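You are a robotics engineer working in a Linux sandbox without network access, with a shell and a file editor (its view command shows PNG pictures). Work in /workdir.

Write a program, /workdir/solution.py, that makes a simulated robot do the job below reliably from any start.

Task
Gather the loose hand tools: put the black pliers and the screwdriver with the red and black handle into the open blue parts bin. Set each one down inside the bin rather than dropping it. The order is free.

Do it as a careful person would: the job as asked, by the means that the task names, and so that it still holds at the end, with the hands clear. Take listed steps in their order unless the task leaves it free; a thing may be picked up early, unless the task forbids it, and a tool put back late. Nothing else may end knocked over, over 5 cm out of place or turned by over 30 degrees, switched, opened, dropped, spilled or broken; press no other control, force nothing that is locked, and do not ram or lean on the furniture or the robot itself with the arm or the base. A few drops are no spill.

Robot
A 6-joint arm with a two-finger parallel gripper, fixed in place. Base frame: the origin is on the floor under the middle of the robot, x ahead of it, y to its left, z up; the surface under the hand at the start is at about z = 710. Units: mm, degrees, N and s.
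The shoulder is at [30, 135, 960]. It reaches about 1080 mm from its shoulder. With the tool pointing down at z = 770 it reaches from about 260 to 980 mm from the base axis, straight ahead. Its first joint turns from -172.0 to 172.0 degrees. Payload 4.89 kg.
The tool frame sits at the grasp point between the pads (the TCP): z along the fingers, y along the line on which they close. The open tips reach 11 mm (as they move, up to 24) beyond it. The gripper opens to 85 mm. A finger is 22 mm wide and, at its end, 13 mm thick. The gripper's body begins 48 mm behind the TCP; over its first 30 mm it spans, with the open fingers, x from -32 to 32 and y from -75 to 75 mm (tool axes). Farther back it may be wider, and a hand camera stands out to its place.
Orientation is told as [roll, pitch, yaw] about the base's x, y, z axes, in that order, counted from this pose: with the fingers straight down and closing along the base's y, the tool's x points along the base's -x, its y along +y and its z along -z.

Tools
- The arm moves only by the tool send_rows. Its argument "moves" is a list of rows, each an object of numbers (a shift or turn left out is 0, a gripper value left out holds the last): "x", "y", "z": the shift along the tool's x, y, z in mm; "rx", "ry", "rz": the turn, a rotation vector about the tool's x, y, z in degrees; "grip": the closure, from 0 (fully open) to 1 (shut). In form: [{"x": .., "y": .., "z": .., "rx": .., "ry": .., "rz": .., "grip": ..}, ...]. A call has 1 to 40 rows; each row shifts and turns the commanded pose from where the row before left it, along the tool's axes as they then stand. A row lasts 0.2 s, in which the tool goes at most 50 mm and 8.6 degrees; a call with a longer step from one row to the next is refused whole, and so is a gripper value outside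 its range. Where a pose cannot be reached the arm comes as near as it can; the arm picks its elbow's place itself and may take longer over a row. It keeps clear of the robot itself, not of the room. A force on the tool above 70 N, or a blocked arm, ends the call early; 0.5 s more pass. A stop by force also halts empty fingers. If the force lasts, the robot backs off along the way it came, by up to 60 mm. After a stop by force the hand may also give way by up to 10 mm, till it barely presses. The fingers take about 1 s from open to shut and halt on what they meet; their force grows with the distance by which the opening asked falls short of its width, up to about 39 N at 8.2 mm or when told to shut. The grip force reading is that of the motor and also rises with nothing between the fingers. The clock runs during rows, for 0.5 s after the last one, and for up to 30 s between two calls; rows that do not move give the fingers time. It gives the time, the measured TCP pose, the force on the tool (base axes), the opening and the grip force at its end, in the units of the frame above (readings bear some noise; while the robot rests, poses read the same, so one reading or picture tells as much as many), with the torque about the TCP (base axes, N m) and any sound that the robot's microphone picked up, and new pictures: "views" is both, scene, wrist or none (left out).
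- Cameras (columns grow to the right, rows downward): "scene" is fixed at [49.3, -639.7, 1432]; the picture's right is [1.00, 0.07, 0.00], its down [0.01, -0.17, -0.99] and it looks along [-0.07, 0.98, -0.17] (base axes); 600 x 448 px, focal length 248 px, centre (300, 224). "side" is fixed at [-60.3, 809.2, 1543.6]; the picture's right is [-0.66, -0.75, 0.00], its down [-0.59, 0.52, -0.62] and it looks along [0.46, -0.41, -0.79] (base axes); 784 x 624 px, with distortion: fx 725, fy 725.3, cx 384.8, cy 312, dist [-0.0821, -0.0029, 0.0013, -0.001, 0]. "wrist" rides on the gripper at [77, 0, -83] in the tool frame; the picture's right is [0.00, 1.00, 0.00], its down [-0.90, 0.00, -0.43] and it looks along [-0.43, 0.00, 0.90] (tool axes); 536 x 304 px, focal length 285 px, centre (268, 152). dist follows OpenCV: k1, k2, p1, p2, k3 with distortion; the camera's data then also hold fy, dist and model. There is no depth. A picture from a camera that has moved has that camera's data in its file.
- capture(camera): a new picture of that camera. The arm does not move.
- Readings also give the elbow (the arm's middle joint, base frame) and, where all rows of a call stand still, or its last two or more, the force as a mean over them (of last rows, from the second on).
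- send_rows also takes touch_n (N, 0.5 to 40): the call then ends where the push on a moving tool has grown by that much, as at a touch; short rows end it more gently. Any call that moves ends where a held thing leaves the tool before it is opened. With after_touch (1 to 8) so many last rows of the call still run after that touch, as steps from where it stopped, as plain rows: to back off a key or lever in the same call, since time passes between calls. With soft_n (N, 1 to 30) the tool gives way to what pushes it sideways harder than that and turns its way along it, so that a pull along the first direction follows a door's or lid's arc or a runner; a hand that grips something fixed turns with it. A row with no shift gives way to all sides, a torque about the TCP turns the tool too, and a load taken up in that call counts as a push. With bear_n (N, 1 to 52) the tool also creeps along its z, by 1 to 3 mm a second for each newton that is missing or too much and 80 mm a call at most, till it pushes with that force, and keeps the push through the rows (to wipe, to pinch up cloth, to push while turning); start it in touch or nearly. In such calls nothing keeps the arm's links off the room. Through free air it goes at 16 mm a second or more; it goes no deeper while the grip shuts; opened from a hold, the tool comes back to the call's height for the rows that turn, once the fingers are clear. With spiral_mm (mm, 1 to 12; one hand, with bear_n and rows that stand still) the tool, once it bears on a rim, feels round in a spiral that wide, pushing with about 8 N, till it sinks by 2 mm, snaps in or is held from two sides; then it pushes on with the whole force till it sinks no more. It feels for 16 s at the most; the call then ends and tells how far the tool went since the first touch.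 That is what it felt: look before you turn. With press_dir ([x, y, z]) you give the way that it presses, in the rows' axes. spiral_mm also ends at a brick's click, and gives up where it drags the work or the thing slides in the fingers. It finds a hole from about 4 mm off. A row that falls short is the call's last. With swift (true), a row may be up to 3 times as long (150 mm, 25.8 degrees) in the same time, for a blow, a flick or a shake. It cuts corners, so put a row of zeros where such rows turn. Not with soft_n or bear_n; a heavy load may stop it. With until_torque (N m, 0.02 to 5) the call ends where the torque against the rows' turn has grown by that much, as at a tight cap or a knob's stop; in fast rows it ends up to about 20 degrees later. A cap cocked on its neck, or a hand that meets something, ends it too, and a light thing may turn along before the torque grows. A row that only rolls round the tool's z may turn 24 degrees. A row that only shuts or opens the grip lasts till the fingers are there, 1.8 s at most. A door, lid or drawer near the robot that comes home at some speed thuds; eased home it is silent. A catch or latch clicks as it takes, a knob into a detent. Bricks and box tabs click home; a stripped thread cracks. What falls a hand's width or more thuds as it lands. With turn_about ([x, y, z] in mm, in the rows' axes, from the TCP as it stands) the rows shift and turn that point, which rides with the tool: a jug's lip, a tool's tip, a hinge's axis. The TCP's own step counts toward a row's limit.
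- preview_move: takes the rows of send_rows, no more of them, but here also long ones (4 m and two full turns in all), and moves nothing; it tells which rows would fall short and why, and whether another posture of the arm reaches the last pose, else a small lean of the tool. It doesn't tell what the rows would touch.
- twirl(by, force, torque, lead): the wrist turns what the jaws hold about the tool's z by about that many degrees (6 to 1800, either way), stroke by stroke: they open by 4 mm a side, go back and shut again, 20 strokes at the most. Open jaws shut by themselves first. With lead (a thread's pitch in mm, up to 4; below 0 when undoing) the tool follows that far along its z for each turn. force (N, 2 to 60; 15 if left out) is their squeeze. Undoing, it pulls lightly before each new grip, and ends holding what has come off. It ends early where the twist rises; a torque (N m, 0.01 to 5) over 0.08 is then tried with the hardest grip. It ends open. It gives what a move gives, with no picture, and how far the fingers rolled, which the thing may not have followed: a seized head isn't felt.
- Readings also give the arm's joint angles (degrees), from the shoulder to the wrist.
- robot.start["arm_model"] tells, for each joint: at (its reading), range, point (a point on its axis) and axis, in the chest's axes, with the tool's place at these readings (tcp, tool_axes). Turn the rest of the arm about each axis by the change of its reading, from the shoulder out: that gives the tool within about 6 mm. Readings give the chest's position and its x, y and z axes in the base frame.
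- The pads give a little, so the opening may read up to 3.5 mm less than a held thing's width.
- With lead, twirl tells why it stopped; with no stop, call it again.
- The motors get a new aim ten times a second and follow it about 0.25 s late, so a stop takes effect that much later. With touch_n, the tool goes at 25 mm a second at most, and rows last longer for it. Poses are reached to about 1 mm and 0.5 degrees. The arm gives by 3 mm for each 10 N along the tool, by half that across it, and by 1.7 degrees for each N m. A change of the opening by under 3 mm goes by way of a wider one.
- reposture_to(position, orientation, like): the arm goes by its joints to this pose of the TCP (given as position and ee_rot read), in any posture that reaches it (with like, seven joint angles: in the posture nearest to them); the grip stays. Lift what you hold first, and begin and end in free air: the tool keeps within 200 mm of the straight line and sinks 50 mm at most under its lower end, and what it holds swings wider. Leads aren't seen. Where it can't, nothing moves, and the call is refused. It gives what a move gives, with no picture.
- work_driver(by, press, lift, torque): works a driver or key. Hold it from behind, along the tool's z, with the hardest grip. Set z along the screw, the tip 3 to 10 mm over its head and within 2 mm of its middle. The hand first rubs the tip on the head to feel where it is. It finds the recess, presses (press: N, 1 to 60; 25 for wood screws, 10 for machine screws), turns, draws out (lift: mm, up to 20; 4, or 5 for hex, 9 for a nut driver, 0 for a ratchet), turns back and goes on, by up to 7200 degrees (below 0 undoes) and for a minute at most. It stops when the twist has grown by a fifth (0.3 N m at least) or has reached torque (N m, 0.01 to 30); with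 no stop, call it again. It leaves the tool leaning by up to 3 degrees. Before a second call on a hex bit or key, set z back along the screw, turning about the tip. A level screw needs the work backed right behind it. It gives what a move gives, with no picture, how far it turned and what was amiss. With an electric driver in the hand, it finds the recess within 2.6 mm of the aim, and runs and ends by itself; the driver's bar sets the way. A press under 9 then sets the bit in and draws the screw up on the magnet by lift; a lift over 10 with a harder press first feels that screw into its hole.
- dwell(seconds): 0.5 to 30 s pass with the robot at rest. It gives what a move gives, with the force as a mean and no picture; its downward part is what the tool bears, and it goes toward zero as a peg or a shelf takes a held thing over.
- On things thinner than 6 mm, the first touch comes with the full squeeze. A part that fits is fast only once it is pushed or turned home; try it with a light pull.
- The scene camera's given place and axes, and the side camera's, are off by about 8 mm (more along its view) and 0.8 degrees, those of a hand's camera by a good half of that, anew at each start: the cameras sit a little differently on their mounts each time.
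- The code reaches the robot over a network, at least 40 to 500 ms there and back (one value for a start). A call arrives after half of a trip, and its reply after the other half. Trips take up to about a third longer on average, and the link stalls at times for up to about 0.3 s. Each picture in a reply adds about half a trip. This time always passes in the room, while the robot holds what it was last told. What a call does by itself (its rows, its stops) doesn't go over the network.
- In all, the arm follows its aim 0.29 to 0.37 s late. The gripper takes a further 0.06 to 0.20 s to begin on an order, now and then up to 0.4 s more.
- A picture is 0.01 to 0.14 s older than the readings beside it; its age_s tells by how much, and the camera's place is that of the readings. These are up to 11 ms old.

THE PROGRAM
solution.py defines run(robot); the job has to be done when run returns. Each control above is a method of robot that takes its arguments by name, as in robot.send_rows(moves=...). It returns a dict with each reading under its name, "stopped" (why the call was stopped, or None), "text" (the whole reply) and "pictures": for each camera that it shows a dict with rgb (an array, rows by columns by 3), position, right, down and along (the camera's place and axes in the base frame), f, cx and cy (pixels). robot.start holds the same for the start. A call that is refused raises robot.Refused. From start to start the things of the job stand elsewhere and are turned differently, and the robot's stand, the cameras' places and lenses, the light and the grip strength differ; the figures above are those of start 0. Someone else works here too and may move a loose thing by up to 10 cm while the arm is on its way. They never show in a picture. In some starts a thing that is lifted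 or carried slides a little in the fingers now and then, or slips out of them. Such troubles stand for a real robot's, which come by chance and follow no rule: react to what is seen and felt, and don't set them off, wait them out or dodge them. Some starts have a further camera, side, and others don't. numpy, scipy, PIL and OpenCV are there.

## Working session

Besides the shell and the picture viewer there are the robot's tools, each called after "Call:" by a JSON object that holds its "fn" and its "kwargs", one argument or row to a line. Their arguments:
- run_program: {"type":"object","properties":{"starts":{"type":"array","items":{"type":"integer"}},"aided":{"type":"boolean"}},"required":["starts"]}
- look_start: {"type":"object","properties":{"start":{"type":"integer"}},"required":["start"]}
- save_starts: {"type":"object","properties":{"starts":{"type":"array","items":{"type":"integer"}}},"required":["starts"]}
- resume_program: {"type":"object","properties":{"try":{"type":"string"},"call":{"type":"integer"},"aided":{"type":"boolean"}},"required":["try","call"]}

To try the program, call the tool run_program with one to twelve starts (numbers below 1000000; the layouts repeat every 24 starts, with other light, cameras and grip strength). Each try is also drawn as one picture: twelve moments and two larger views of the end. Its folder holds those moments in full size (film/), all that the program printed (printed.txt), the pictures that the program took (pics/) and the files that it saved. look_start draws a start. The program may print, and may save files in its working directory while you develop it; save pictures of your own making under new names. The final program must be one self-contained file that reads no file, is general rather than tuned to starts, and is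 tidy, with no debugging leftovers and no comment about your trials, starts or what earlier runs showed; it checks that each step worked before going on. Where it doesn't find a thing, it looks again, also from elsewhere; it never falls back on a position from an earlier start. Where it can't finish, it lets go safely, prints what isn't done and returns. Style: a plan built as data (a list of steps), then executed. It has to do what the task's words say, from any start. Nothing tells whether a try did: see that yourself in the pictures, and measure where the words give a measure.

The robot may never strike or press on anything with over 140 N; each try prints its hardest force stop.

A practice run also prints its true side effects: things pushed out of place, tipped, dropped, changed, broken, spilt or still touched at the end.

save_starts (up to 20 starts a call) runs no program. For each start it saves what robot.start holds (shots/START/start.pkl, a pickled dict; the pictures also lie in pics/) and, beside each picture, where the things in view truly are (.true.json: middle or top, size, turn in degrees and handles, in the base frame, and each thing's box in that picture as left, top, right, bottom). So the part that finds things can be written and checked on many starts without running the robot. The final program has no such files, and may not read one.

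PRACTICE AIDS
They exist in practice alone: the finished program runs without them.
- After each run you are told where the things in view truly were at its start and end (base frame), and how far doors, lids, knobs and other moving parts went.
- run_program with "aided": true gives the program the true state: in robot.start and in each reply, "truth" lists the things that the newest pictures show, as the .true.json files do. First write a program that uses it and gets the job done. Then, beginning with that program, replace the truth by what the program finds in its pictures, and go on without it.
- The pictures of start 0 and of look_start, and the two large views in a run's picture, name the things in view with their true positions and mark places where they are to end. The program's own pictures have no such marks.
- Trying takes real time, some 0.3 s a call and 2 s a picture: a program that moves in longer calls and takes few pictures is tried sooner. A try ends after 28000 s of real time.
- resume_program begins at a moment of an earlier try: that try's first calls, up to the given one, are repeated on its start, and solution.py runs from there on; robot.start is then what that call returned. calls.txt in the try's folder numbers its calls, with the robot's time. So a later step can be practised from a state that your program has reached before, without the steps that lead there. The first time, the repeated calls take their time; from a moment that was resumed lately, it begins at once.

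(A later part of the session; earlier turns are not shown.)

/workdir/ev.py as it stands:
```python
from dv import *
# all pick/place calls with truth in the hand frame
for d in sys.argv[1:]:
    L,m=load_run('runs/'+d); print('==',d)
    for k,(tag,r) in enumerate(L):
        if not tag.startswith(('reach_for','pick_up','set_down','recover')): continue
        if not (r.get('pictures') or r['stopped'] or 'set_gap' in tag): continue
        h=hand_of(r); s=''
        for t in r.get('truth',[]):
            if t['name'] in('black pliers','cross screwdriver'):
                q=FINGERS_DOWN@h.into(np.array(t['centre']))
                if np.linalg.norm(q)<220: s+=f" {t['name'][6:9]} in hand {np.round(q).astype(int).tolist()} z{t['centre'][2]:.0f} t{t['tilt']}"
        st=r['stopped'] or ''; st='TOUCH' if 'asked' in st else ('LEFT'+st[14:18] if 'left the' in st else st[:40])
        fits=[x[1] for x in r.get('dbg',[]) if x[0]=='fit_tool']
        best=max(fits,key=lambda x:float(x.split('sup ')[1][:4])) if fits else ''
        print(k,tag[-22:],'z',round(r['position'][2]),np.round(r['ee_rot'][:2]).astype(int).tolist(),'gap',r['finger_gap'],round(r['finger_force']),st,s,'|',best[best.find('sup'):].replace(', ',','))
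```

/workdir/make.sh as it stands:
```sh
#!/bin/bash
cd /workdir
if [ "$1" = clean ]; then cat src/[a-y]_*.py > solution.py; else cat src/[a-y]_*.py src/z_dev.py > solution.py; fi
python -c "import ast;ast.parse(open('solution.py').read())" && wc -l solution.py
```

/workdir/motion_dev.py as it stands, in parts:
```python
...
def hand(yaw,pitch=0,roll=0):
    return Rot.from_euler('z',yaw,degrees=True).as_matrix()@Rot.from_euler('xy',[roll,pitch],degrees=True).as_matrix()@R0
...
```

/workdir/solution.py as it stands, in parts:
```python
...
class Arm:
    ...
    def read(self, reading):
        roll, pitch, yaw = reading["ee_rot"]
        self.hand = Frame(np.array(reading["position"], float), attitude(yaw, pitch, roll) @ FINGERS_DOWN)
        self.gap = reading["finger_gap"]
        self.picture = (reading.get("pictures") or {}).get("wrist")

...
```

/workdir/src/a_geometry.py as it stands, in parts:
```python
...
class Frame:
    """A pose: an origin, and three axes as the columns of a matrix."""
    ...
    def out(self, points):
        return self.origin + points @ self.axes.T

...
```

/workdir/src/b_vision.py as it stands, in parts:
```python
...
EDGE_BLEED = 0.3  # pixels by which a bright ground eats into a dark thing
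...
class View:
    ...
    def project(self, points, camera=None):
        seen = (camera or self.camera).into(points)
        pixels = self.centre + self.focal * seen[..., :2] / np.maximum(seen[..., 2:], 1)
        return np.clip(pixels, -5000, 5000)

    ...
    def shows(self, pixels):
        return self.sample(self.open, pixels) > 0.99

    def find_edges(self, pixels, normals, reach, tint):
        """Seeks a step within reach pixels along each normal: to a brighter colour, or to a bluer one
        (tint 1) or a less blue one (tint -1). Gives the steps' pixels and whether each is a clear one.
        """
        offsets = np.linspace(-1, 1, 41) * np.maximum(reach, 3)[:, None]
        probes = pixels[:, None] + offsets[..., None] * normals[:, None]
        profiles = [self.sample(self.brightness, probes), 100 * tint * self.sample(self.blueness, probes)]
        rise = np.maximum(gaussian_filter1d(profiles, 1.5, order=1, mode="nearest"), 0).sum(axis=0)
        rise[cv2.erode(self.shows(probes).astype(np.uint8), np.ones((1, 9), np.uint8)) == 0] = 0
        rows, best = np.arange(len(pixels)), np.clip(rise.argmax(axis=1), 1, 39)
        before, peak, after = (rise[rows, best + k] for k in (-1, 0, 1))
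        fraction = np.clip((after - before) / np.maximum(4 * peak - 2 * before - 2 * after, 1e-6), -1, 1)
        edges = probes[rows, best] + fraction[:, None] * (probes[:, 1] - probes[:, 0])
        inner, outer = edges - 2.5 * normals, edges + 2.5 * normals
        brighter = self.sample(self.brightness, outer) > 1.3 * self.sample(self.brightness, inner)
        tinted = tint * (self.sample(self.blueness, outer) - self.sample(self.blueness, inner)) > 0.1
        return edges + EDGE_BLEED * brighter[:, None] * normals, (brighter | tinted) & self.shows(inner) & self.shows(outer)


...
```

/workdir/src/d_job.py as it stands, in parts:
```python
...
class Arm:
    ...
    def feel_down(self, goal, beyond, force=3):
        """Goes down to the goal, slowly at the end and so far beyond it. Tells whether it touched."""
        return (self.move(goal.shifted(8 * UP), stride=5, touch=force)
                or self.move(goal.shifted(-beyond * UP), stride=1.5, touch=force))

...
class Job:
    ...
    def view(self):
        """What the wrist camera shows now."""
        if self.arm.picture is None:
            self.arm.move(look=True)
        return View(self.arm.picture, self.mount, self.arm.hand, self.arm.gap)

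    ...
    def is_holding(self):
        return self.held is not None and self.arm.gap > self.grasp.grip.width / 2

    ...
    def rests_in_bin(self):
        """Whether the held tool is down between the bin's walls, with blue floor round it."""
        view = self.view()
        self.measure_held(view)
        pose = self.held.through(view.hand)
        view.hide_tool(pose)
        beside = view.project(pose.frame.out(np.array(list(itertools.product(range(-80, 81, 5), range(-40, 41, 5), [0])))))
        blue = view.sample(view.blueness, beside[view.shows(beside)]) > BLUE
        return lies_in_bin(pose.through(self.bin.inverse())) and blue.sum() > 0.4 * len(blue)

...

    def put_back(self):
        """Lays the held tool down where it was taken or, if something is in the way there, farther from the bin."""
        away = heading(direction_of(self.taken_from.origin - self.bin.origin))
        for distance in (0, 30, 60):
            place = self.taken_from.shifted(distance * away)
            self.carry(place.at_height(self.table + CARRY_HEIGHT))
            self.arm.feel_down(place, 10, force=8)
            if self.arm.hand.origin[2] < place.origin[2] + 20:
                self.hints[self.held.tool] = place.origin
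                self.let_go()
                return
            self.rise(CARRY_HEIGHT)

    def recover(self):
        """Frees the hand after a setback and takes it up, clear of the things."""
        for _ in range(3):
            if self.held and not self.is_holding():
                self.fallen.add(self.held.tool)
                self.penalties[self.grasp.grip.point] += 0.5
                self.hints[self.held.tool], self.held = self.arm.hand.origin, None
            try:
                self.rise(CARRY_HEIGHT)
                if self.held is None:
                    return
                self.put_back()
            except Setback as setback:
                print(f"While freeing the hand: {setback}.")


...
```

```bash
cd /workdir && ./make.sh clean && awk 'length>120{print FILENAME": "FNR": "length}' solution.py; python -m pyflakes solution.py 2>&1 | head; python -m pycodestyle --max-line-length=120 solution.py 2>&1 | head; grep -n -B3 '^# -----' solution.py | cut -c1-100; python - <<'E'
import ast,re,collections
src=open('/workdir/solution.py').read()
t=ast.parse(src)
names=[]
for n in ast.walk(t):
    if isinstance(n,(ast.FunctionDef,ast.ClassDef)): names.append(n.name)
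    elif isinstance(n,ast.Name) and isinstance(n.ctx,ast.Store): names.append(n.id)
    elif isinstance(n,ast.Attribute) and isinstance(n.ctx,ast.Store): names.append(n.attr)
    elif isinstance(n,ast.alias): names.append(n.asname or n.name)
    elif isinstance(n,ast.arg): names.append(n.arg)
for n in sorted(set(names)):
    if len(re.findall(r'\b'+n+r'\b',src))<2: print('once',n)
E
```

```text
1244 solution.py
solution.py: 430: 124
solution.py: 1139: 123
python3.13: No module named pyflakes
python3.13: No module named pycodestyle
32-    weight = 1
33-
34-
35:# ---------------------------------------------------------------- geometry
--
107-
108-IDENTITY = Frame(np.zeros(3), np.eye(3))
109-
110:# ------------------------------------------------------------ arm and hand
--
171-    return np.array(points)
172-
173-
174:# --------------------------------------------------------------------- bin
--
246-    return max(12 - beyond[nearest, axis], 0) * np.sign(points[nearest, axis]) * np.eye(3)[axis]
247-
248-
249:# ------------------------------------------------------------------- tools
--
360-    """Whether a tool, given in the bin's frame, lies low down between the walls."""
361-    centres, _ = pose.balls()
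362-    return bool(over_bin(centres).all() and centres[:, 2].max() < FRONT_HEIGHT)
363:# ------------------------------------------------------------------ vision
--
635-    return unpack(x), support
636-
637-
638:# ---------------------------------------------------------------- planning
--
818-    return options[int(costs.argmin())]
819-
820-
821:# ------------------------------------------------------------------ motion
--
884-        self.send([{"grip": 1 - min(gap / FULL_GAP, 1)}], self.aim)
885-
886-
887:# --------------------------------------------------------------------- job
--
1187-                print(f"While freeing the hand: {setback}.")
1188-
1189-
1190:# -------------------------------------------------------------------- plan
once __mul__
```

```bash
cd /workdir && cat ed.py && python - <<'E'
import re
def sub(path,a,b):
    s=open(path).read(); assert s.count(a)==1,(path,a,s.count(a)); open(path,'w').write(s.replace(a,b))
s=open('src/a_geometry.py').read(); open('src/a_geometry.py','w').write(s.rstrip('\n')+'\n\n\n')
sub('src/a_geometry.py',"IDENTITY = Frame(np.zeros(3), np.eye(3))\n\n#","IDENTITY = Frame(np.zeros(3), np.eye(3))\n\n\n#")
sub('src/b_vision.py',"""        return edges + EDGE_BLEED * brighter[:, None] * normals, (brighter | tinted) & self.shows(inner) & self.shows(outer)
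""","""        clear = (brighter | tinted) & self.shows(inner) & self.shows(outer)
        return edges + EDGE_BLEED * brighter[:, None] * normals, clear
""")
sub('src/d_job.py',"""        beside = view.project(pose.frame.out(np.array(list(itertools.product(range(-80, 81, 5), range(-40, 41, 5), [0])))))
""","""        grid = np.array([(x, y, 0) for x in range(-80, 81, 5) for y in range(-40, 41, 5)])
        beside = view.project(pose.frame.out(grid))
""")
sub('src/d_job.py','''    def put_back(self):
        """Lays the held tool down where it was taken or, if something is in the way there, farther from the bin."""
''','''    def put_back(self, on_anything):
        """Lays the held tool down where it was taken or, if something is in the way there, farther from the bin.

        With on_anything it stays on whatever it comes to rest on.
        """
''')
sub('src/d_job.py','''            self.arm.feel_down(place, 10, force=8)
            if self.arm.hand.origin[2] < place.origin[2] + 20:
''','''            self.arm.feel_down(place, 10, force=8)
            if on_anything or self.arm.hand.origin[2] < place.origin[2] + 20:
''')
sub('src/d_job.py','''        for _ in range(3):
            if self.held and not self.is_holding():
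''','''        for last_chance in (False, False, True):
            if self.held and not self.is_holding():
''')
sub('src/d_job.py','''                self.put_back()
''','''                self.put_back(on_anything=last_chance)
''')
E
./make.sh && awk 'length>120{print FILENAME": "FNR": "length}' src/[a-d]*.py
```

```text
def sub(s,a,b):
    assert s.count(a)==1,(s.count(a),a)
    return s.replace(a,b)
def between(s,a,b,new):
    i=s.index(a); j=s.index(b,i) if b else len(s)
    return s[:i]+new+s[j:]
1297 solution.py
```

Call:
{"fn": "run_program", "kwargs": {
  "starts": [51,61,62,63,64,65,67,68,70,71,72,80],
  "aided": true
}}

```text
start 51: the program ran to its end; ended at 234 s after 56 calls; force stops 0; side effects: none; picture: runs/012_start51/film.png
truly, at the start (base frame, mm): black pliers middle [571.0, 641.0, 717.0], turned -120.0 degrees; parts bin top [296.0, 805.0, 714.0], turned 42.0 degrees; cross screwdriver middle [334.0, 330.0, 725.0], turned 101.0 degrees; space bar middle [643.0, 411.0, 731.0], slid to -0.0 (shut 0.0, open 2.0); black laptop middle [682.0, 396.0, 720.0], turned -60.0 degrees; laptop power button middle [828.0, 318.0, 731.0], slid to -0.0 (shut 0.0, open 2.0); black laptop lid middle [818.0, 474.0, 858.0], turned to 107.0 degrees (shut 0.0, open 105.0); black wire middle [754.0, -85.0, 712.0]
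truly, at the end (base frame, mm): black pliers middle [320.0, 805.0, 721.0], turned -69.0 degrees; parts bin top [296.0, 805.0, 714.0], turned 42.0 degrees; cross screwdriver middle [282.0, 797.0, 729.0], turned -68.0 degrees; parts bin middle [296.0, 805.0, 772.0], turned 42.0 degrees; pliers handle middle [340.0, 806.0, 721.0], turned to 0.7 degrees (shut 0.0, open 30.0); marker pen middle [92.0, 516.0, 719.0], turned -45.0 degrees
truly, parts that move: space bar slides from 0 (shut) to 2 (open) mm: -0 at the start, -0 to -0 on the way, -0 at the end; laptop power button slides from 0 (shut) to 2 (open) mm: -0 at the start, -0 to -0 on the way, -0 at the end; black laptop lid turns from 0 (shut) to 105 (open) degrees: 107 at the start, 107 to 107 on the way, 107 at the end; orange box lid turns from 0 (shut) to 120 (open) degrees: 2 at the start, 2 to 2 on the way, 2 at the end; pliers handle turns from 0 (shut) to 30 (open) degrees: -0 at the start, -0 to 0.8 on the way, 0.7 at the end
Trying to put the screwdriver into the bin: it is no longer where it was seen.
Done: pliers set down in the bin.
Done: screwdriver set down in the bin.

start 61: the program ran to its end; ended at 249 s after 53 calls; force stops 0; side effects: none; picture: runs/012_start61/film.png
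truly, at the start (base frame, mm): black pliers middle [606.0, 676.0, 717.0], turned -120.0 degrees; parts bin top [275.0, 862.0, 714.0], turned -174.0 degrees; cross screwdriver middle [318.0, 420.0, 725.0], turned -3.0 degrees; marker pen middle [127.0, 552.0, 719.0], turned -45.0 degrees; parts bin middle [275.0, 862.0, 772.0], turned -174.0 degrees
truly, at the end (base frame, mm): black pliers middle [260.0, 849.0, 721.0], turned 88.0 degrees; parts bin top [276.0, 862.0, 714.0], turned -174.0 degrees; cross screwdriver middle [298.0, 865.0, 729.0], turned 95.0 degrees; parts bin middle [276.0, 862.0, 772.0], turned -174.0 degrees; pliers handle middle [241.0, 856.0, 721.0], turned to 1.9 degrees (shut 0.0, open 30.0); marker pen middle [127.0, 552.0, 719.0], turned -45.0 degrees
truly, parts that move: pliers handle turns from 0 (shut) to 30 (open) degrees: -0 at the start, -0 to 2.2 on the way, 1.9 at the end; orange box lid turns from 0 (shut) to 120 (open) degrees: 2 at the start, 2 to 2 on the way, 2 at the end; black laptop lid turns from 0 (shut) to 105 (open) degrees: 107 at the start, 107 to 107 on the way, 107 at the end; space bar slides from 0 (shut) to 2 (open) mm: -0 at the start, -0 to -0 on the way, -0 at the end
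Done: pliers set down in the bin.
Done: screwdriver set down in the bin.

start 62: the program ran to its end; ended at 234 s after 54 calls; force stops 0; side effects: none; picture: runs/012_start62/film.png
truly, at the start (base frame, mm): black pliers middle [642.0, 641.0, 717.0], turned -120.0 degrees; parts bin top [303.0, 732.0, 714.0], turned -16.0 degrees; cross screwdriver middle [408.0, 474.0, 725.0], turned 6.0 degrees; space bar middle [714.0, 411.0, 731.0], slid to -0.0 (shut 0.0, open 2.0)
truly, at the end (base frame, mm): black pliers middle [319.0, 712.0, 721.0], turned -125.0 degrees; parts bin top [303.0, 732.0, 714.0], turned -16.0 degrees; cross screwdriver middle [284.0, 744.0, 729.0], turned -127.0 degrees; parts bin middle [303.0, 732.0, 772.0], turned -16.0 degrees; pliers handle middle [329.0, 696.0, 721.0], turned to 0.0 degrees (shut 0.0, open 30.0); marker pen middle [163.0, 516.0, 719.0], turned -45.0 degrees
truly, parts that move: space bar slides from 0 (shut) to 2 (open) mm: -0 at the start, -0 to -0 on the way, -0 at the end; pliers handle turns from 0 (shut) to 30 (open) degrees: -0 at the start, -0 to 0.7 on the way, 0 at the end; orange box lid turns from 0 (shut) to 120 (open) degrees: 2 at the start, 2 to 2 on the way, 2 at the end; black laptop lid turns from 0 (shut) to 105 (open) degrees: 107 at the start, 107 to 107 on the way, 107 at the end
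Trying to put the screwdriver into the bin: it is no longer where it was seen.
Done: pliers set down in the bin.
Done: screwdriver set down in the bin.

start 63: the program ran to its end; ended at 244 s after 50 calls; force stops 0; side effects: none; picture: runs/012_start63/film.png
truly, at the start (base frame, mm): black pliers middle [642.0, 641.0, 717.0], turned -120.0 degrees; parts bin top [240.0, 776.0, 714.0], turned -73.0 degrees; cross screwdriver middle [314.0, 433.0, 725.0], turned 79.0 degrees; marker pen middle [163.0, 516.0, 719.0], turned -45.0 degrees; parts bin middle [240.0, 776.0, 772.0], turned -73.0 degrees
truly, at the end (base frame, mm): black pliers middle [231.0, 754.0, 721.0], turned 177.0 degrees; parts bin top [240.0, 776.0, 714.0], turned -73.0 degrees; cross screwdriver middle [238.0, 787.0, 729.0], turned -177.0 degrees; parts bin middle [240.0, 776.0, 772.0], turned -73.0 degrees; pliers handle middle [222.0, 735.0, 721.0], turned to 0.5 degrees (shut 0.0, open 30.0); marker pen middle [163.0, 516.0, 719.0], turned -45.0 degrees
truly, parts that move: pliers handle turns from 0 (shut) to 30 (open) degrees: -0 at the start, -0 to 0.5 on the way, 0.5 at the end; black laptop lid turns from 0 (shut) to 105 (open) degrees: 107 at the start, 107 to 107 on the way, 107 at the end; space bar slides from 0 (shut) to 2 (open) mm: -0 at the start, -0 to -0 on the way, -0 at the end; orange box lid turns from 0 (shut) to 120 (open) degrees: 2 at the start, 2 to 2 on the way, 2 at the end
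Done: pliers set down in the bin.
Done: screwdriver set down in the bin.

start 64: the program ran to its end; ended at 194 s after 47 calls; force stops 0; side effects: none; picture: runs/012_start64/film.png
truly, at the start (base frame, mm): black pliers middle [606.0, 605.0, 717.0], turned -120.0 degrees; parts bin top [264.0, 758.0, 714.0], turned 159.0 degrees; cross screwdriver middle [328.0, 513.0, 725.0], turned 49.0 degrees; marker pen middle [127.0, 481.0, 719.0], turned -45.0 degrees; space bar middle [678.0, 376.0, 731.0], slid to -0.0 (shut 0.0, open 2.0)
truly, at the end (base frame, mm): black pliers middle [251.0, 778.0, 721.0], turned 48.0 degrees; parts bin top [264.0, 758.0, 714.0], turned 159.0 degrees; cross screwdriver middle [284.0, 746.0, 729.0], turned 48.0 degrees; parts bin middle [264.0, 758.0, 772.0], turned 159.0 degrees; pliers handle middle [242.0, 796.0, 721.0], turned to 0.4 degrees (shut 0.0, open 30.0); marker pen middle [127.0, 481.0, 719.0], turned -45.0 degrees
truly, parts that move: space bar slides from 0 (shut) to 2 (open) mm: -0 at the start, -0 to -0 on the way, -0 at the end; pliers handle turns from 0 (shut) to 30 (open) degrees: -0 at the start, -0 to 0.5 on the way, 0.4 at the end; orange box lid turns from 0 (shut) to 120 (open) degrees: 2 at the start, 2 to 2 on the way, 2 at the end; black laptop lid turns from 0 (shut) to 105 (open) degrees: 107 at the start, 107 to 107 on the way, 107 at the end
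Done: pliers set down in the bin.
Done: screwdriver set down in the bin.

start 65: the program ran to its end; ended at 253 s after 56 calls; force stops 0; side effects: none; picture: runs/012_start65/film.png
truly, at the start (base frame, mm): black pliers middle [571.0, 641.0, 717.0], turned -120.0 degrees; parts bin top [294.0, 819.0, 714.0], turned -180.0 degrees; cross screwdriver middle [300.0, 324.0, 725.0], turned -64.0 degrees; marker pen middle [92.0, 516.0, 719.0], turned -45.0 degrees
truly, at the end (base frame, mm): black pliers middle [312.0, 832.0, 721.0], turned -109.0 degrees; parts bin top [294.0, 819.0, 714.0], turned -180.0 degrees; cross screwdriver middle [268.0, 821.0, 729.0], turned -101.0 degrees; parts bin middle [294.0, 819.0, 772.0], turned -180.0 degrees; pliers handle middle [327.0, 819.0, 721.0], turned to 0.4 degrees (shut 0.0, open 30.0); marker pen middle [92.0, 516.0, 719.0], turned -45.0 degrees
truly, parts that move: orange box lid turns from 0 (shut) to 120 (open) degrees: 2 at the start, 2 to 2 on the way, 2 at the end; pliers handle turns from 0 (shut) to 30 (open) degrees: -0 at the start, -0 to 0.6 on the way, 0.4 at the end; black laptop lid turns from 0 (shut) to 105 (open) degrees: 107 at the start, 107 to 107 on the way, 107 at the end; space bar slides from 0 (shut) to 2 (open) mm: -0 at the start, -0 to -0 on the way, -0 at the end
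Trying to put the screwdriver into the bin: it is no longer where it was seen.
Done: pliers set down in the bin.
Done: screwdriver set down in the bin.

start 67: the program ran to its end; ended at 210 s after 47 calls; force stops 0; side effects: none; picture: runs/012_start67/film.png
truly, at the start (base frame, mm): black pliers middle [606.0, 605.0, 717.0], turned -120.0 degrees; parts bin top [322.0, 582.0, 714.0], turned -13.0 degrees; cross screwdriver middle [443.0, 259.0, 725.0], turned 107.0 degrees; parts bin middle [322.0, 582.0, 772.0], turned -13.0 degrees; marker pen middle [127.0, 481.0, 719.0], turned -45.0 degrees; space bar middle [678.0, 376.0, 731.0], slid to -0.0 (shut 0.0, open 2.0); black laptop middle [718.0, 360.0, 720.0], turned -60.0 degrees; pliers handle middle [619.0, 590.0, 717.0], turned to -0.0 degrees (shut 0.0, open 30.0); laptop charging plug middle [663.0, 545.0, 722.0], turned 117.0 degrees; blue circuit board middle [650.0, 563.0, 714.0], turned 31.0 degrees
truly, at the end (base frame, mm): black pliers middle [337.0, 564.0, 721.0], turned -123.0 degrees; parts bin top [322.0, 582.0, 714.0], turned -13.0 degrees; cross screwdriver middle [306.0, 587.0, 729.0], turned -122.0 degrees; parts bin middle [322.0, 582.0, 772.0], turned -13.0 degrees; pliers handle middle [349.0, 548.0, 721.0], turned to 0.0 degrees (shut 0.0, open 30.0); marker pen middle [127.0, 481.0, 719.0], turned -45.0 degrees; blue circuit board middle [650.0, 563.0, 714.0], turned 31.0 degrees; laptop charging plug middle [663.0, 545.0, 722.0], turned 117.0 degrees; cut cable tie middle [648.0, 751.0, 711.0]
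truly, parts that move: space bar slides from 0 (shut) to 2 (open) mm: -0 at the start, -0 to -0 on the way, -0 at the end; pliers handle turns from 0 (shut) to 30 (open) degrees: -0 at the start, -0 to 1 on the way, 0 at the end; black laptop lid turns from 0 (shut) to 105 (open) degrees: 107 at the start, 107 to 107 on the way, 107 at the end; orange box lid turns from 0 (shut) to 120 (open) degrees: 2 at the start, 2 to 2 on the way, 2 at the end; laptop power button slides from 0 (shut) to 2 (open) mm: -0 at the start, -0 to -0 on the way, -0 at the end
Done: pliers set down in the bin.
Done: screwdriver set down in the bin.

start 68: the program ran to its end; ended at 209 s after 50 calls; force stops 0; side effects: none; picture: runs/012_start68/film.png
truly, at the start (base frame, mm): black pliers middle [606.0, 676.0, 717.0], turned -120.0 degrees; parts bin top [190.0, 744.0, 714.0], turned -102.0 degrees; cross screwdriver middle [368.0, 394.0, 725.0], turned -77.0 degrees; space bar middle [678.0, 447.0, 731.0], slid to -0.0 (shut 0.0, open 2.0); black laptop middle [718.0, 431.0, 720.0], turned -60.0 degrees; marker pen middle [127.0, 552.0, 719.0], turned -45.0 degrees; laptop charging plug middle [663.0, 616.0, 722.0], turned 117.0 degrees; blue circuit board middle [650.0, 634.0, 714.0], turned 31.0 degrees; pliers handle middle [619.0, 660.0, 717.0], turned to -0.0 degrees (shut 0.0, open 30.0)
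truly, at the end (base frame, mm): black pliers middle [171.0, 729.0, 721.0], turned 148.0 degrees; parts bin top [189.0, 744.0, 714.0], turned -102.0 degrees; cross screwdriver middle [194.0, 761.0, 729.0], turned 149.0 degrees; parts bin middle [189.0, 744.0, 772.0], turned -102.0 degrees; pliers handle middle [155.0, 716.0, 721.0], turned to 1.3 degrees (shut 0.0, open 30.0); marker pen middle [127.0, 552.0, 719.0], turned -45.0 degrees
truly, parts that move: space bar slides from 0 (shut) to 2 (open) mm: -0 at the start, -0 to -0 on the way, -0 at the end; pliers handle turns from 0 (shut) to 30 (open) degrees: -0 at the start, -0 to 1.4 on the way, 1.3 at the end; black laptop lid turns from 0 (shut) to 105 (open) degrees: 107 at the start, 107 to 107 on the way, 107 at the end; orange box lid turns from 0 (shut) to 120 (open) degrees: 2 at the start, 2 to 2 on the way, 2 at the end
Done: pliers set down in the bin.
Done: screwdriver set down in the bin.

start 70: the program ran to its end; ended at 201 s after 48 calls; force stops 0; side effects: none; picture: runs/012_start70/film.png
truly, at the start (base frame, mm): black pliers middle [606.0, 605.0, 717.0], turned -120.0 degrees; parts bin top [312.0, 795.0, 714.0], turned -12.0 degrees; cross screwdriver middle [402.0, 495.0, 725.0], turned 43.0 degrees; marker pen middle [127.0, 481.0, 719.0], turned -45.0 degrees; parts bin middle [312.0, 795.0, 772.0], turned -12.0 degrees
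truly, at the end (base frame, mm): black pliers middle [326.0, 776.0, 721.0], turned -121.0 degrees; parts bin top [309.0, 796.0, 714.0], turned -12.0 degrees; cross screwdriver middle [296.0, 800.0, 729.0], turned 59.0 degrees; parts bin middle [309.0, 796.0, 772.0], turned -12.0 degrees; pliers handle middle [338.0, 760.0, 721.0], turned to -0.0 degrees (shut 0.0, open 30.0); marker pen middle [127.0, 481.0, 719.0], turned -45.0 degrees
truly, parts that move: orange box lid turns from 0 (shut) to 120 (open) degrees: 2 at the start, 2 to 2 on the way, 2 at the end; pliers handle turns from 0 (shut) to 30 (open) degrees: -0 at the start, -0 to 1.1 on the way, -0 at the end; black laptop lid turns from 0 (shut) to 105 (open) degrees: 107 at the start, 107 to 107 on the way, 107 at the end; space bar slides from 0 (shut) to 2 (open) mm: -0 at the start, -0 to -0 on the way, -0 at the end
Done: pliers set down in the bin.
Done: screwdriver set down in the bin.

start 71: the program ran to its end; ended at 312 s after 79 calls; force stops 0; side effects: none; picture: runs/012_start71/film.png
truly, at the start (base frame, mm): black pliers middle [712.0, 641.0, 717.0], turned -120.0 degrees; parts bin top [376.0, 835.0, 714.0], turned -44.0 degrees; cross screwdriver middle [459.0, 541.0, 725.0], turned -4.0 degrees; marker pen middle [233.0, 516.0, 719.0], turned -45.0 degrees
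truly, at the end (base frame, mm): black pliers middle [339.0, 863.0, 721.0], turned -123.0 degrees; parts bin top [375.0, 836.0, 714.0], turned -44.0 degrees; cross screwdriver middle [391.0, 820.0, 729.0], turned -113.0 degrees; parts bin middle [375.0, 836.0, 772.0], turned -44.0 degrees; pliers handle middle [350.0, 847.0, 721.0], turned to 0.0 degrees (shut 0.0, open 30.0); marker pen middle [233.0, 516.0, 719.0], turned -45.0 degrees
truly, parts that move: orange box lid turns from 0 (shut) to 120 (open) degrees: 2 at the start, 2 to 2 on the way, 2 at the end; pliers handle turns from 0 (shut) to 30 (open) degrees: -0 at the start, -0 to 0.9 on the way, 0 at the end; black laptop lid turns from 0 (shut) to 105 (open) degrees: 107 at the start, 107 to 107 on the way, 107 at the end; space bar slides from 0 (shut) to 2 (open) mm: -0 at the start, -0 to -0 on the way, -0 at the end
Trying to put the pair of pliers into the bin: it slipped out of the fingers.
Trying to put the screwdriver into the bin: it is no longer where it was seen.
Trying to put the screwdriver into the bin: it slipped out of the fingers.
Done: pliers set down in the bin.
Done: screwdriver set down in the bin.

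start 72: the program ran to its end; ended at 187 s after 46 calls; force stops 0; side effects: none; picture: runs/012_start72/film.png
truly, at the start (base frame, mm): black pliers middle [677.0, 605.0, 717.0], turned -120.0 degrees; parts bin top [311.0, 645.0, 714.0], turned -41.0 degrees; cross screwdriver middle [419.0, 257.0, 725.0], turned -120.0 degrees; space bar middle [749.0, 376.0, 731.0], slid to -0.0 (shut 0.0, open 2.0); black laptop middle [788.0, 361.0, 720.0], turned -60.0 degrees; marker pen middle [198.0, 481.0, 719.0], turned -45.0 degrees; laptop charging plug middle [733.0, 546.0, 722.0], turned 117.0 degrees
truly, at the end (base frame, mm): black pliers middle [316.0, 621.0, 721.0], turned -153.0 degrees; parts bin top [311.0, 645.0, 714.0], turned -41.0 degrees; cross screwdriver middle [300.0, 652.0, 729.0], turned -145.0 degrees; parts bin middle [311.0, 645.0, 772.0], turned -41.0 degrees; pliers handle middle [318.0, 601.0, 721.0], turned to 0.2 degrees (shut 0.0, open 30.0); marker pen middle [198.0, 481.0, 719.0], turned -45.0 degrees
truly, parts that move: space bar slides from 0 (shut) to 2 (open) mm: -0 at the start, -0 to -0 on the way, -0 at the end; pliers handle turns from 0 (shut) to 30 (open) degrees: -0 at the start, -0 to 0.3 on the way, 0.2 at the end; black laptop lid turns from 0 (shut) to 105 (open) degrees: 107 at the start, 107 to 107 on the way, 107 at the end; orange box lid turns from 0 (shut) to 120 (open) degrees: 2 at the start, 2 to 2 on the way, 2 at the end
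Done: pliers set down in the bin.
Done: screwdriver set down in the bin.

start 80: the program ran to its end; ended at 235 s after 55 calls; force stops 0; side effects: none; picture: runs/012_start80/film.png
truly, at the start (base frame, mm): black pliers middle [677.0, 676.0, 717.0], turned -120.0 degrees; parts bin top [260.0, 784.0, 714.0], turned -10.0 degrees; cross screwdriver middle [334.0, 412.0, 725.0], turned 170.0 degrees; marker pen middle [198.0, 552.0, 719.0], turned -45.0 degrees
truly, at the end (base frame, mm): black pliers middle [278.0, 768.0, 721.0], turned -115.0 degrees; parts bin top [260.0, 784.0, 714.0], turned -10.0 degrees; cross screwdriver middle [239.0, 794.0, 729.0], turned -120.0 degrees; parts bin middle [260.0, 784.0, 772.0], turned -10.0 degrees; pliers handle middle [292.0, 753.0, 721.0], turned to 0.5 degrees (shut 0.0, open 30.0); marker pen middle [198.0, 552.0, 719.0], turned -45.0 degrees
truly, parts that move: pliers handle turns from 0 (shut) to 30 (open) degrees: -0 at the start, -0 to 0.6 on the way, 0.5 at the end; black laptop lid turns from 0 (shut) to 105 (open) degrees: 107 at the start, 107 to 107 on the way, 107 at the end; space bar slides from 0 (shut) to 2 (open) mm: -0 at the start, -0 to -0 on the way, -0 at the end; orange box lid turns from 0 (shut) to 120 (open) degrees: 2 at the start, 2 to 2 on the way, 2 at the end
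Trying to put the screwdriver into the bin: it is no longer where it was seen.
Done: pliers set down in the bin.
Done: screwdriver set down in the bin.
```

```bash
cd /workdir && python ev.py $(ls runs | grep ^012) 2>&1 | grep -E '==|LEFT|rests_in|let_go' | cut -c1-190
```

```text
== 012_start51
26 down/rests_in_bin/view z 740 [2, 0] gap 13.3 22   pli in hand [16, -9, -17] z722 t0 | sup 0.95 inhand [15.8,-16.7,-18.2] [-0.3,1.9,4.7]
27 et_down/let_go/set_gap z 740 [2, 0] gap 20.5 0   pli in hand [16, -9, -18] z721 t0 | 
52 down/rests_in_bin/view z 741 [0, 0] gap 33.2 22   pli in hand [-55, -40, -20] z721 t0 scr in hand [-49, -1, -11] z730 t2 | sup 0.84 inhand [-50.1,-1.7,-8.8] [-0.0,-0.2,-179.2]
53 et_down/let_go/set_gap z 741 [0, 0] gap 40.6 0   pli in hand [-55, -40, -20] z721 t0 scr in hand [-49, -2, -12] z729 t0 | 
== 012_start61
27 down/rests_in_bin/view z 743 [-2, 0] gap 12.8 36   pli in hand [16, -9, -20] z723 t5 | sup 0.93 inhand [16.6,-15.7,-20.6] [1.7,0.1,5.5]
28 et_down/let_go/set_gap z 743 [-2, 0] gap 20.2 0   pli in hand [16, -8, -22] z721 t0 | 
48 down/rests_in_bin/view z 742 [10, -8] gap 32.9 36   pli in hand [-35, -34, -11] z721 t0 scr in hand [-46, 2, -7] z730 t6 | sup 0.89 inhand [-47.5,2.0,-5.6] [0.1,-4.4,177.8]
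49 et_down/let_go/set_gap z 742 [10, -8] gap 39.7 0   pli in hand [-35, -36, -11] z721 t0 scr in hand [-46, 5, -8] z729 t0 | 
== 012_start62
26 down/rests_in_bin/view z 743 [0, -2] gap 13.3 43   pli in hand [16, -9, -19] z724 t4 | sup 0.96 inhand [16.5,-15.3,-19.5] [1.3,1.3,5.2]
27 et_down/let_go/set_gap z 743 [0, -2] gap 20.0 0   pli in hand [16, -9, -22] z721 t0 | 
50 down/rests_in_bin/view z 741 [5, -9] gap 33.6 43   pli in hand [-54, -45, -8] z721 t0 scr in hand [-48, 2, -3] z730 t4 | sup 0.87 inhand [-49.1,1.7,-2.5] [0.1,-4.8,177.8]
51 et_down/let_go/set_gap z 741 [5, -10] gap 41.4 0   pli in hand [-55, -45, -8] z721 t0 scr in hand [-48, 2, -4] z729 t0 | 
== 012_start63
26 down/rests_in_bin/view z 741 [0, 1] gap 13.3 29   pli in hand [16, -9, -19] z722 t1 | sup 0.84 inhand [15.7,-17.3,-20.1] [0.5,0.1,5.5]
27 et_down/let_go/set_gap z 741 [0, 1] gap 20.2 0   pli in hand [16, -9, -20] z721 t0 | 
46 down/rests_in_bin/view z 742 [0, -2] gap 33.8 29   pli in hand [-59, -30, -19] z721 t0 scr in hand [-49, 3, -11] z729 t2 | sup 0.94 inhand [-51.5,0.2,-7.0] [0.0,-1.7,178.0]
47 et_down/let_go/set_gap z 741 [0, -2] gap 40.4 0   pli in hand [-59, -31, -18] z721 t0 scr in hand [-49, 2, -11] z729 t0 | 
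== 012_start64
24 down/rests_in_bin/view z 739 [0, 1] gap 13.0 44   pli in hand [15, -9, -18] z721 t0 | sup 0.93 inhand [15.1,-16.0,-19.0] [0.6,-1.1,5.0]
25 et_down/let_go/set_gap z 739 [-1, 1] gap 20.1 0   pli in hand [15, -9, -18] z721 t0 | 
43 down/rests_in_bin/view z 741 [-5, 12] gap 33.4 44   pli in hand [50, 44, -6] z721 t0 scr in hand [46, -2, -2] z730 t4 | sup 0.94 inhand [48.3,-2.0,-5.6] [0.1,-6.2,-2.1]
44 et_down/let_go/set_gap z 741 [-5, 12] gap 40.7 0   pli in hand [50, 44, -6] z721 t0 scr in hand [45, -2, -3] z729 t0 | 
== 012_start65
26 down/rests_in_bin/view z 739 [2, -1] gap 13.4 24   pli in hand [15, -9, -18] z721 t0 | sup 0.93 inhand [16.3,-16.0,-17.7] [-1.3,1.3,4.5]
27 et_down/let_go/set_gap z 739 [2, -1] gap 20.4 0   pli in hand [14, -9, -18] z721 t0 | 
52 down/rests_in_bin/view z 742 [10, -8] gap 33.6 24   pli in hand [-31, -40, -10] z721 t0 scr in hand [-48, 1, -6] z730 t9 | sup 0.85 inhand [-48.3,1.6,-4.5] [0.1,-4.7,178.2]
53 et_down/let_go/set_gap z 742 [10, -8] gap 40.5 0   pli in hand [-31, -39, -10] z721 t0 scr in hand [-48, 3, -7] z729 t0 | 
== 012_start67
23 down/rests_in_bin/view z 741 [0, -1] gap 13.1 31   pli in hand [15, -9, -18] z723 t2 | sup 0.95 inhand [16.4,-16.6,-20.2] [0.9,1.3,4.8]
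24 et_down/let_go/set_gap z 741 [0, -1] gap 20.3 0   pli in hand [15, -9, -20] z721 t0 | 
43 down/rests_in_bin/view z 741 [0, 0] gap 33.0 31   pli in hand [-50, -39, -20] z721 t0 scr in hand [-48, -1, -12] z729 t1 | sup 0.88 inhand [-47.8,-0.3,-8.5] [0.0,-0.1,179.5]
44 et_down/let_go/set_gap z 741 [0, 0] gap 40.2 0   pli in hand [-50, -39, -20] z721 t0 scr in hand [-48, -1, -12] z729 t0 | 
== 012_start68
26 down/rests_in_bin/view z 741 [1, 0] gap 13.3 40   pli in hand [15, -9, -19] z722 t1 | sup 0.96 inhand [16.1,-16.8,-19.8] [-0.5,0.7,5.4]
27 et_down/let_go/set_gap z 741 [1, 0] gap 20.1 0   pli in hand [16, -9, -20] z721 t0 | 
46 down/rests_in_bin/view z 742 [0, -1] gap 33.0 40   pli in hand [-51, -40, -20] z721 t0 scr in hand [-48, 0, -12] z729 t1 | sup 0.86 inhand [-48.6,-0.6,-9.6] [0.0,-0.4,179.8]
47 et_down/let_go/set_gap z 741 [0, -1] gap 40.5 0   pli in hand [-51, -40, -19] z721 t0 scr in hand [-48, 0, -11] z729 t0 | 
== 012_start70
25 down/rests_in_bin/view z 741 [1, 0] gap 13.4 43   pli in hand [16, -9, -19] z722 t1 | sup 0.88 inhand [16.2,-16.1,-18.8] [-0.4,0.8,4.9]
26 et_down/let_go/set_gap z 741 [2, 0] gap 20.1 0   pli in hand [15, -8, -20] z721 t0 | 
44 down/rests_in_bin/view z 757 [15, 4] gap 33.4 43   pli in hand [42, -39, -24] z721 t0 scr in hand [47, 0, -12] z742 t16 | sup 0.93 inhand [46.6,0.0,-13.7] [-0.0,2.9,-0.7]
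45 et_down/let_go/set_gap z 757 [15, 4] gap 39.9 0   pli in hand [41, -40, -23] z721 t0 scr in hand [45, -1, -25] z729 t0 | 
== 012_start71
22 set_down/line_up/carry z 887 [0, -1] gap 0.2 25 LEFT 15:  pli in hand [98, -36, -171] z717 t0 | 
38 down/rests_in_bin/view z 746 [12, -3] gap 12.4 34   pli in hand [14, 23, -30] z722 t3 | sup 0.96 inhand [16.0,16.3,-30.2] [-12.6,3.4,-4.2]
39 et_down/let_go/set_gap z 746 [12, -3] gap 18.9 0   pli in hand [14, 22, -31] z721 t0 | 
58 pick_up z 825 [0, 0] gap 0.2 26 LEFT 9:   scr in hand [-52, -20, -100] z725 t22 | 
75 down/rests_in_bin/view z 740 [-5, -8] gap 32.4 34   pli in hand [-29, 66, -10] z721 t0 scr in hand [-47, 0, -5] z729 t20 | sup 0.84 inhand [-46.7,-0.7,-5.7] [-0.0,-4.2,-178.7]
76 et_down/let_go/set_gap z 740 [-5, -8] gap 39.6 0   pli in hand [-29, 66, -10] z721 t0 scr in hand [-46, 1, -5] z729 t22 | 
== 012_start72
23 down/rests_in_bin/view z 739 [1, -2] gap 13.2 32   pli in hand [15, -9, -18] z721 t0 | sup 0.92 inhand [16.4,-17.2,-18.9] [0.3,0.9,5.0]
24 et_down/let_go/set_gap z 739 [1, -2] gap 20.3 0   pli in hand [15, -8, -19] z721 t0 | 
42 down/rests_in_bin/view z 742 [0, -2] gap 33.2 32   pli in hand [-55, -34, -19] z721 t0 scr in hand [-50, 0, -11] z729 t1 | sup 0.92 inhand [-50.3,-0.6,-7.4] [0.0,-3.1,179.6]
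43 et_down/let_go/set_gap z 742 [0, -2] gap 40.3 0   pli in hand [-54, -35, -19] z721 t0 scr in hand [-50, 0, -11] z729 t0 | 
== 012_start80
25 down/rests_in_bin/view z 740 [1, -5] gap 12.8 24   pli in hand [16, -9, -21] z721 t0 | sup 0.92 inhand [16.4,-17.9,-19.1] [0.6,6.0,3.7]
26 et_down/let_go/set_gap z 740 [1, -5] gap 20.5 0   pli in hand [17, -9, -21] z721 t0 | 
51 down/rests_in_bin/view z 741 [5, -8] gap 34.0 23   pli in hand [-53, -45, -9] z721 t0 scr in hand [-47, 2, -6] z729 t4 | sup 0.90 inhand [-50.7,0.7,-2.7] [0.1,-4.3,176.7]
52 et_down/let_go/set_gap z 741 [5, -8] gap 41.7 0   pli in hand [-53, -45, -9] z721 t0 scr in hand [-48, 3, -6] z729 t0 | 
```

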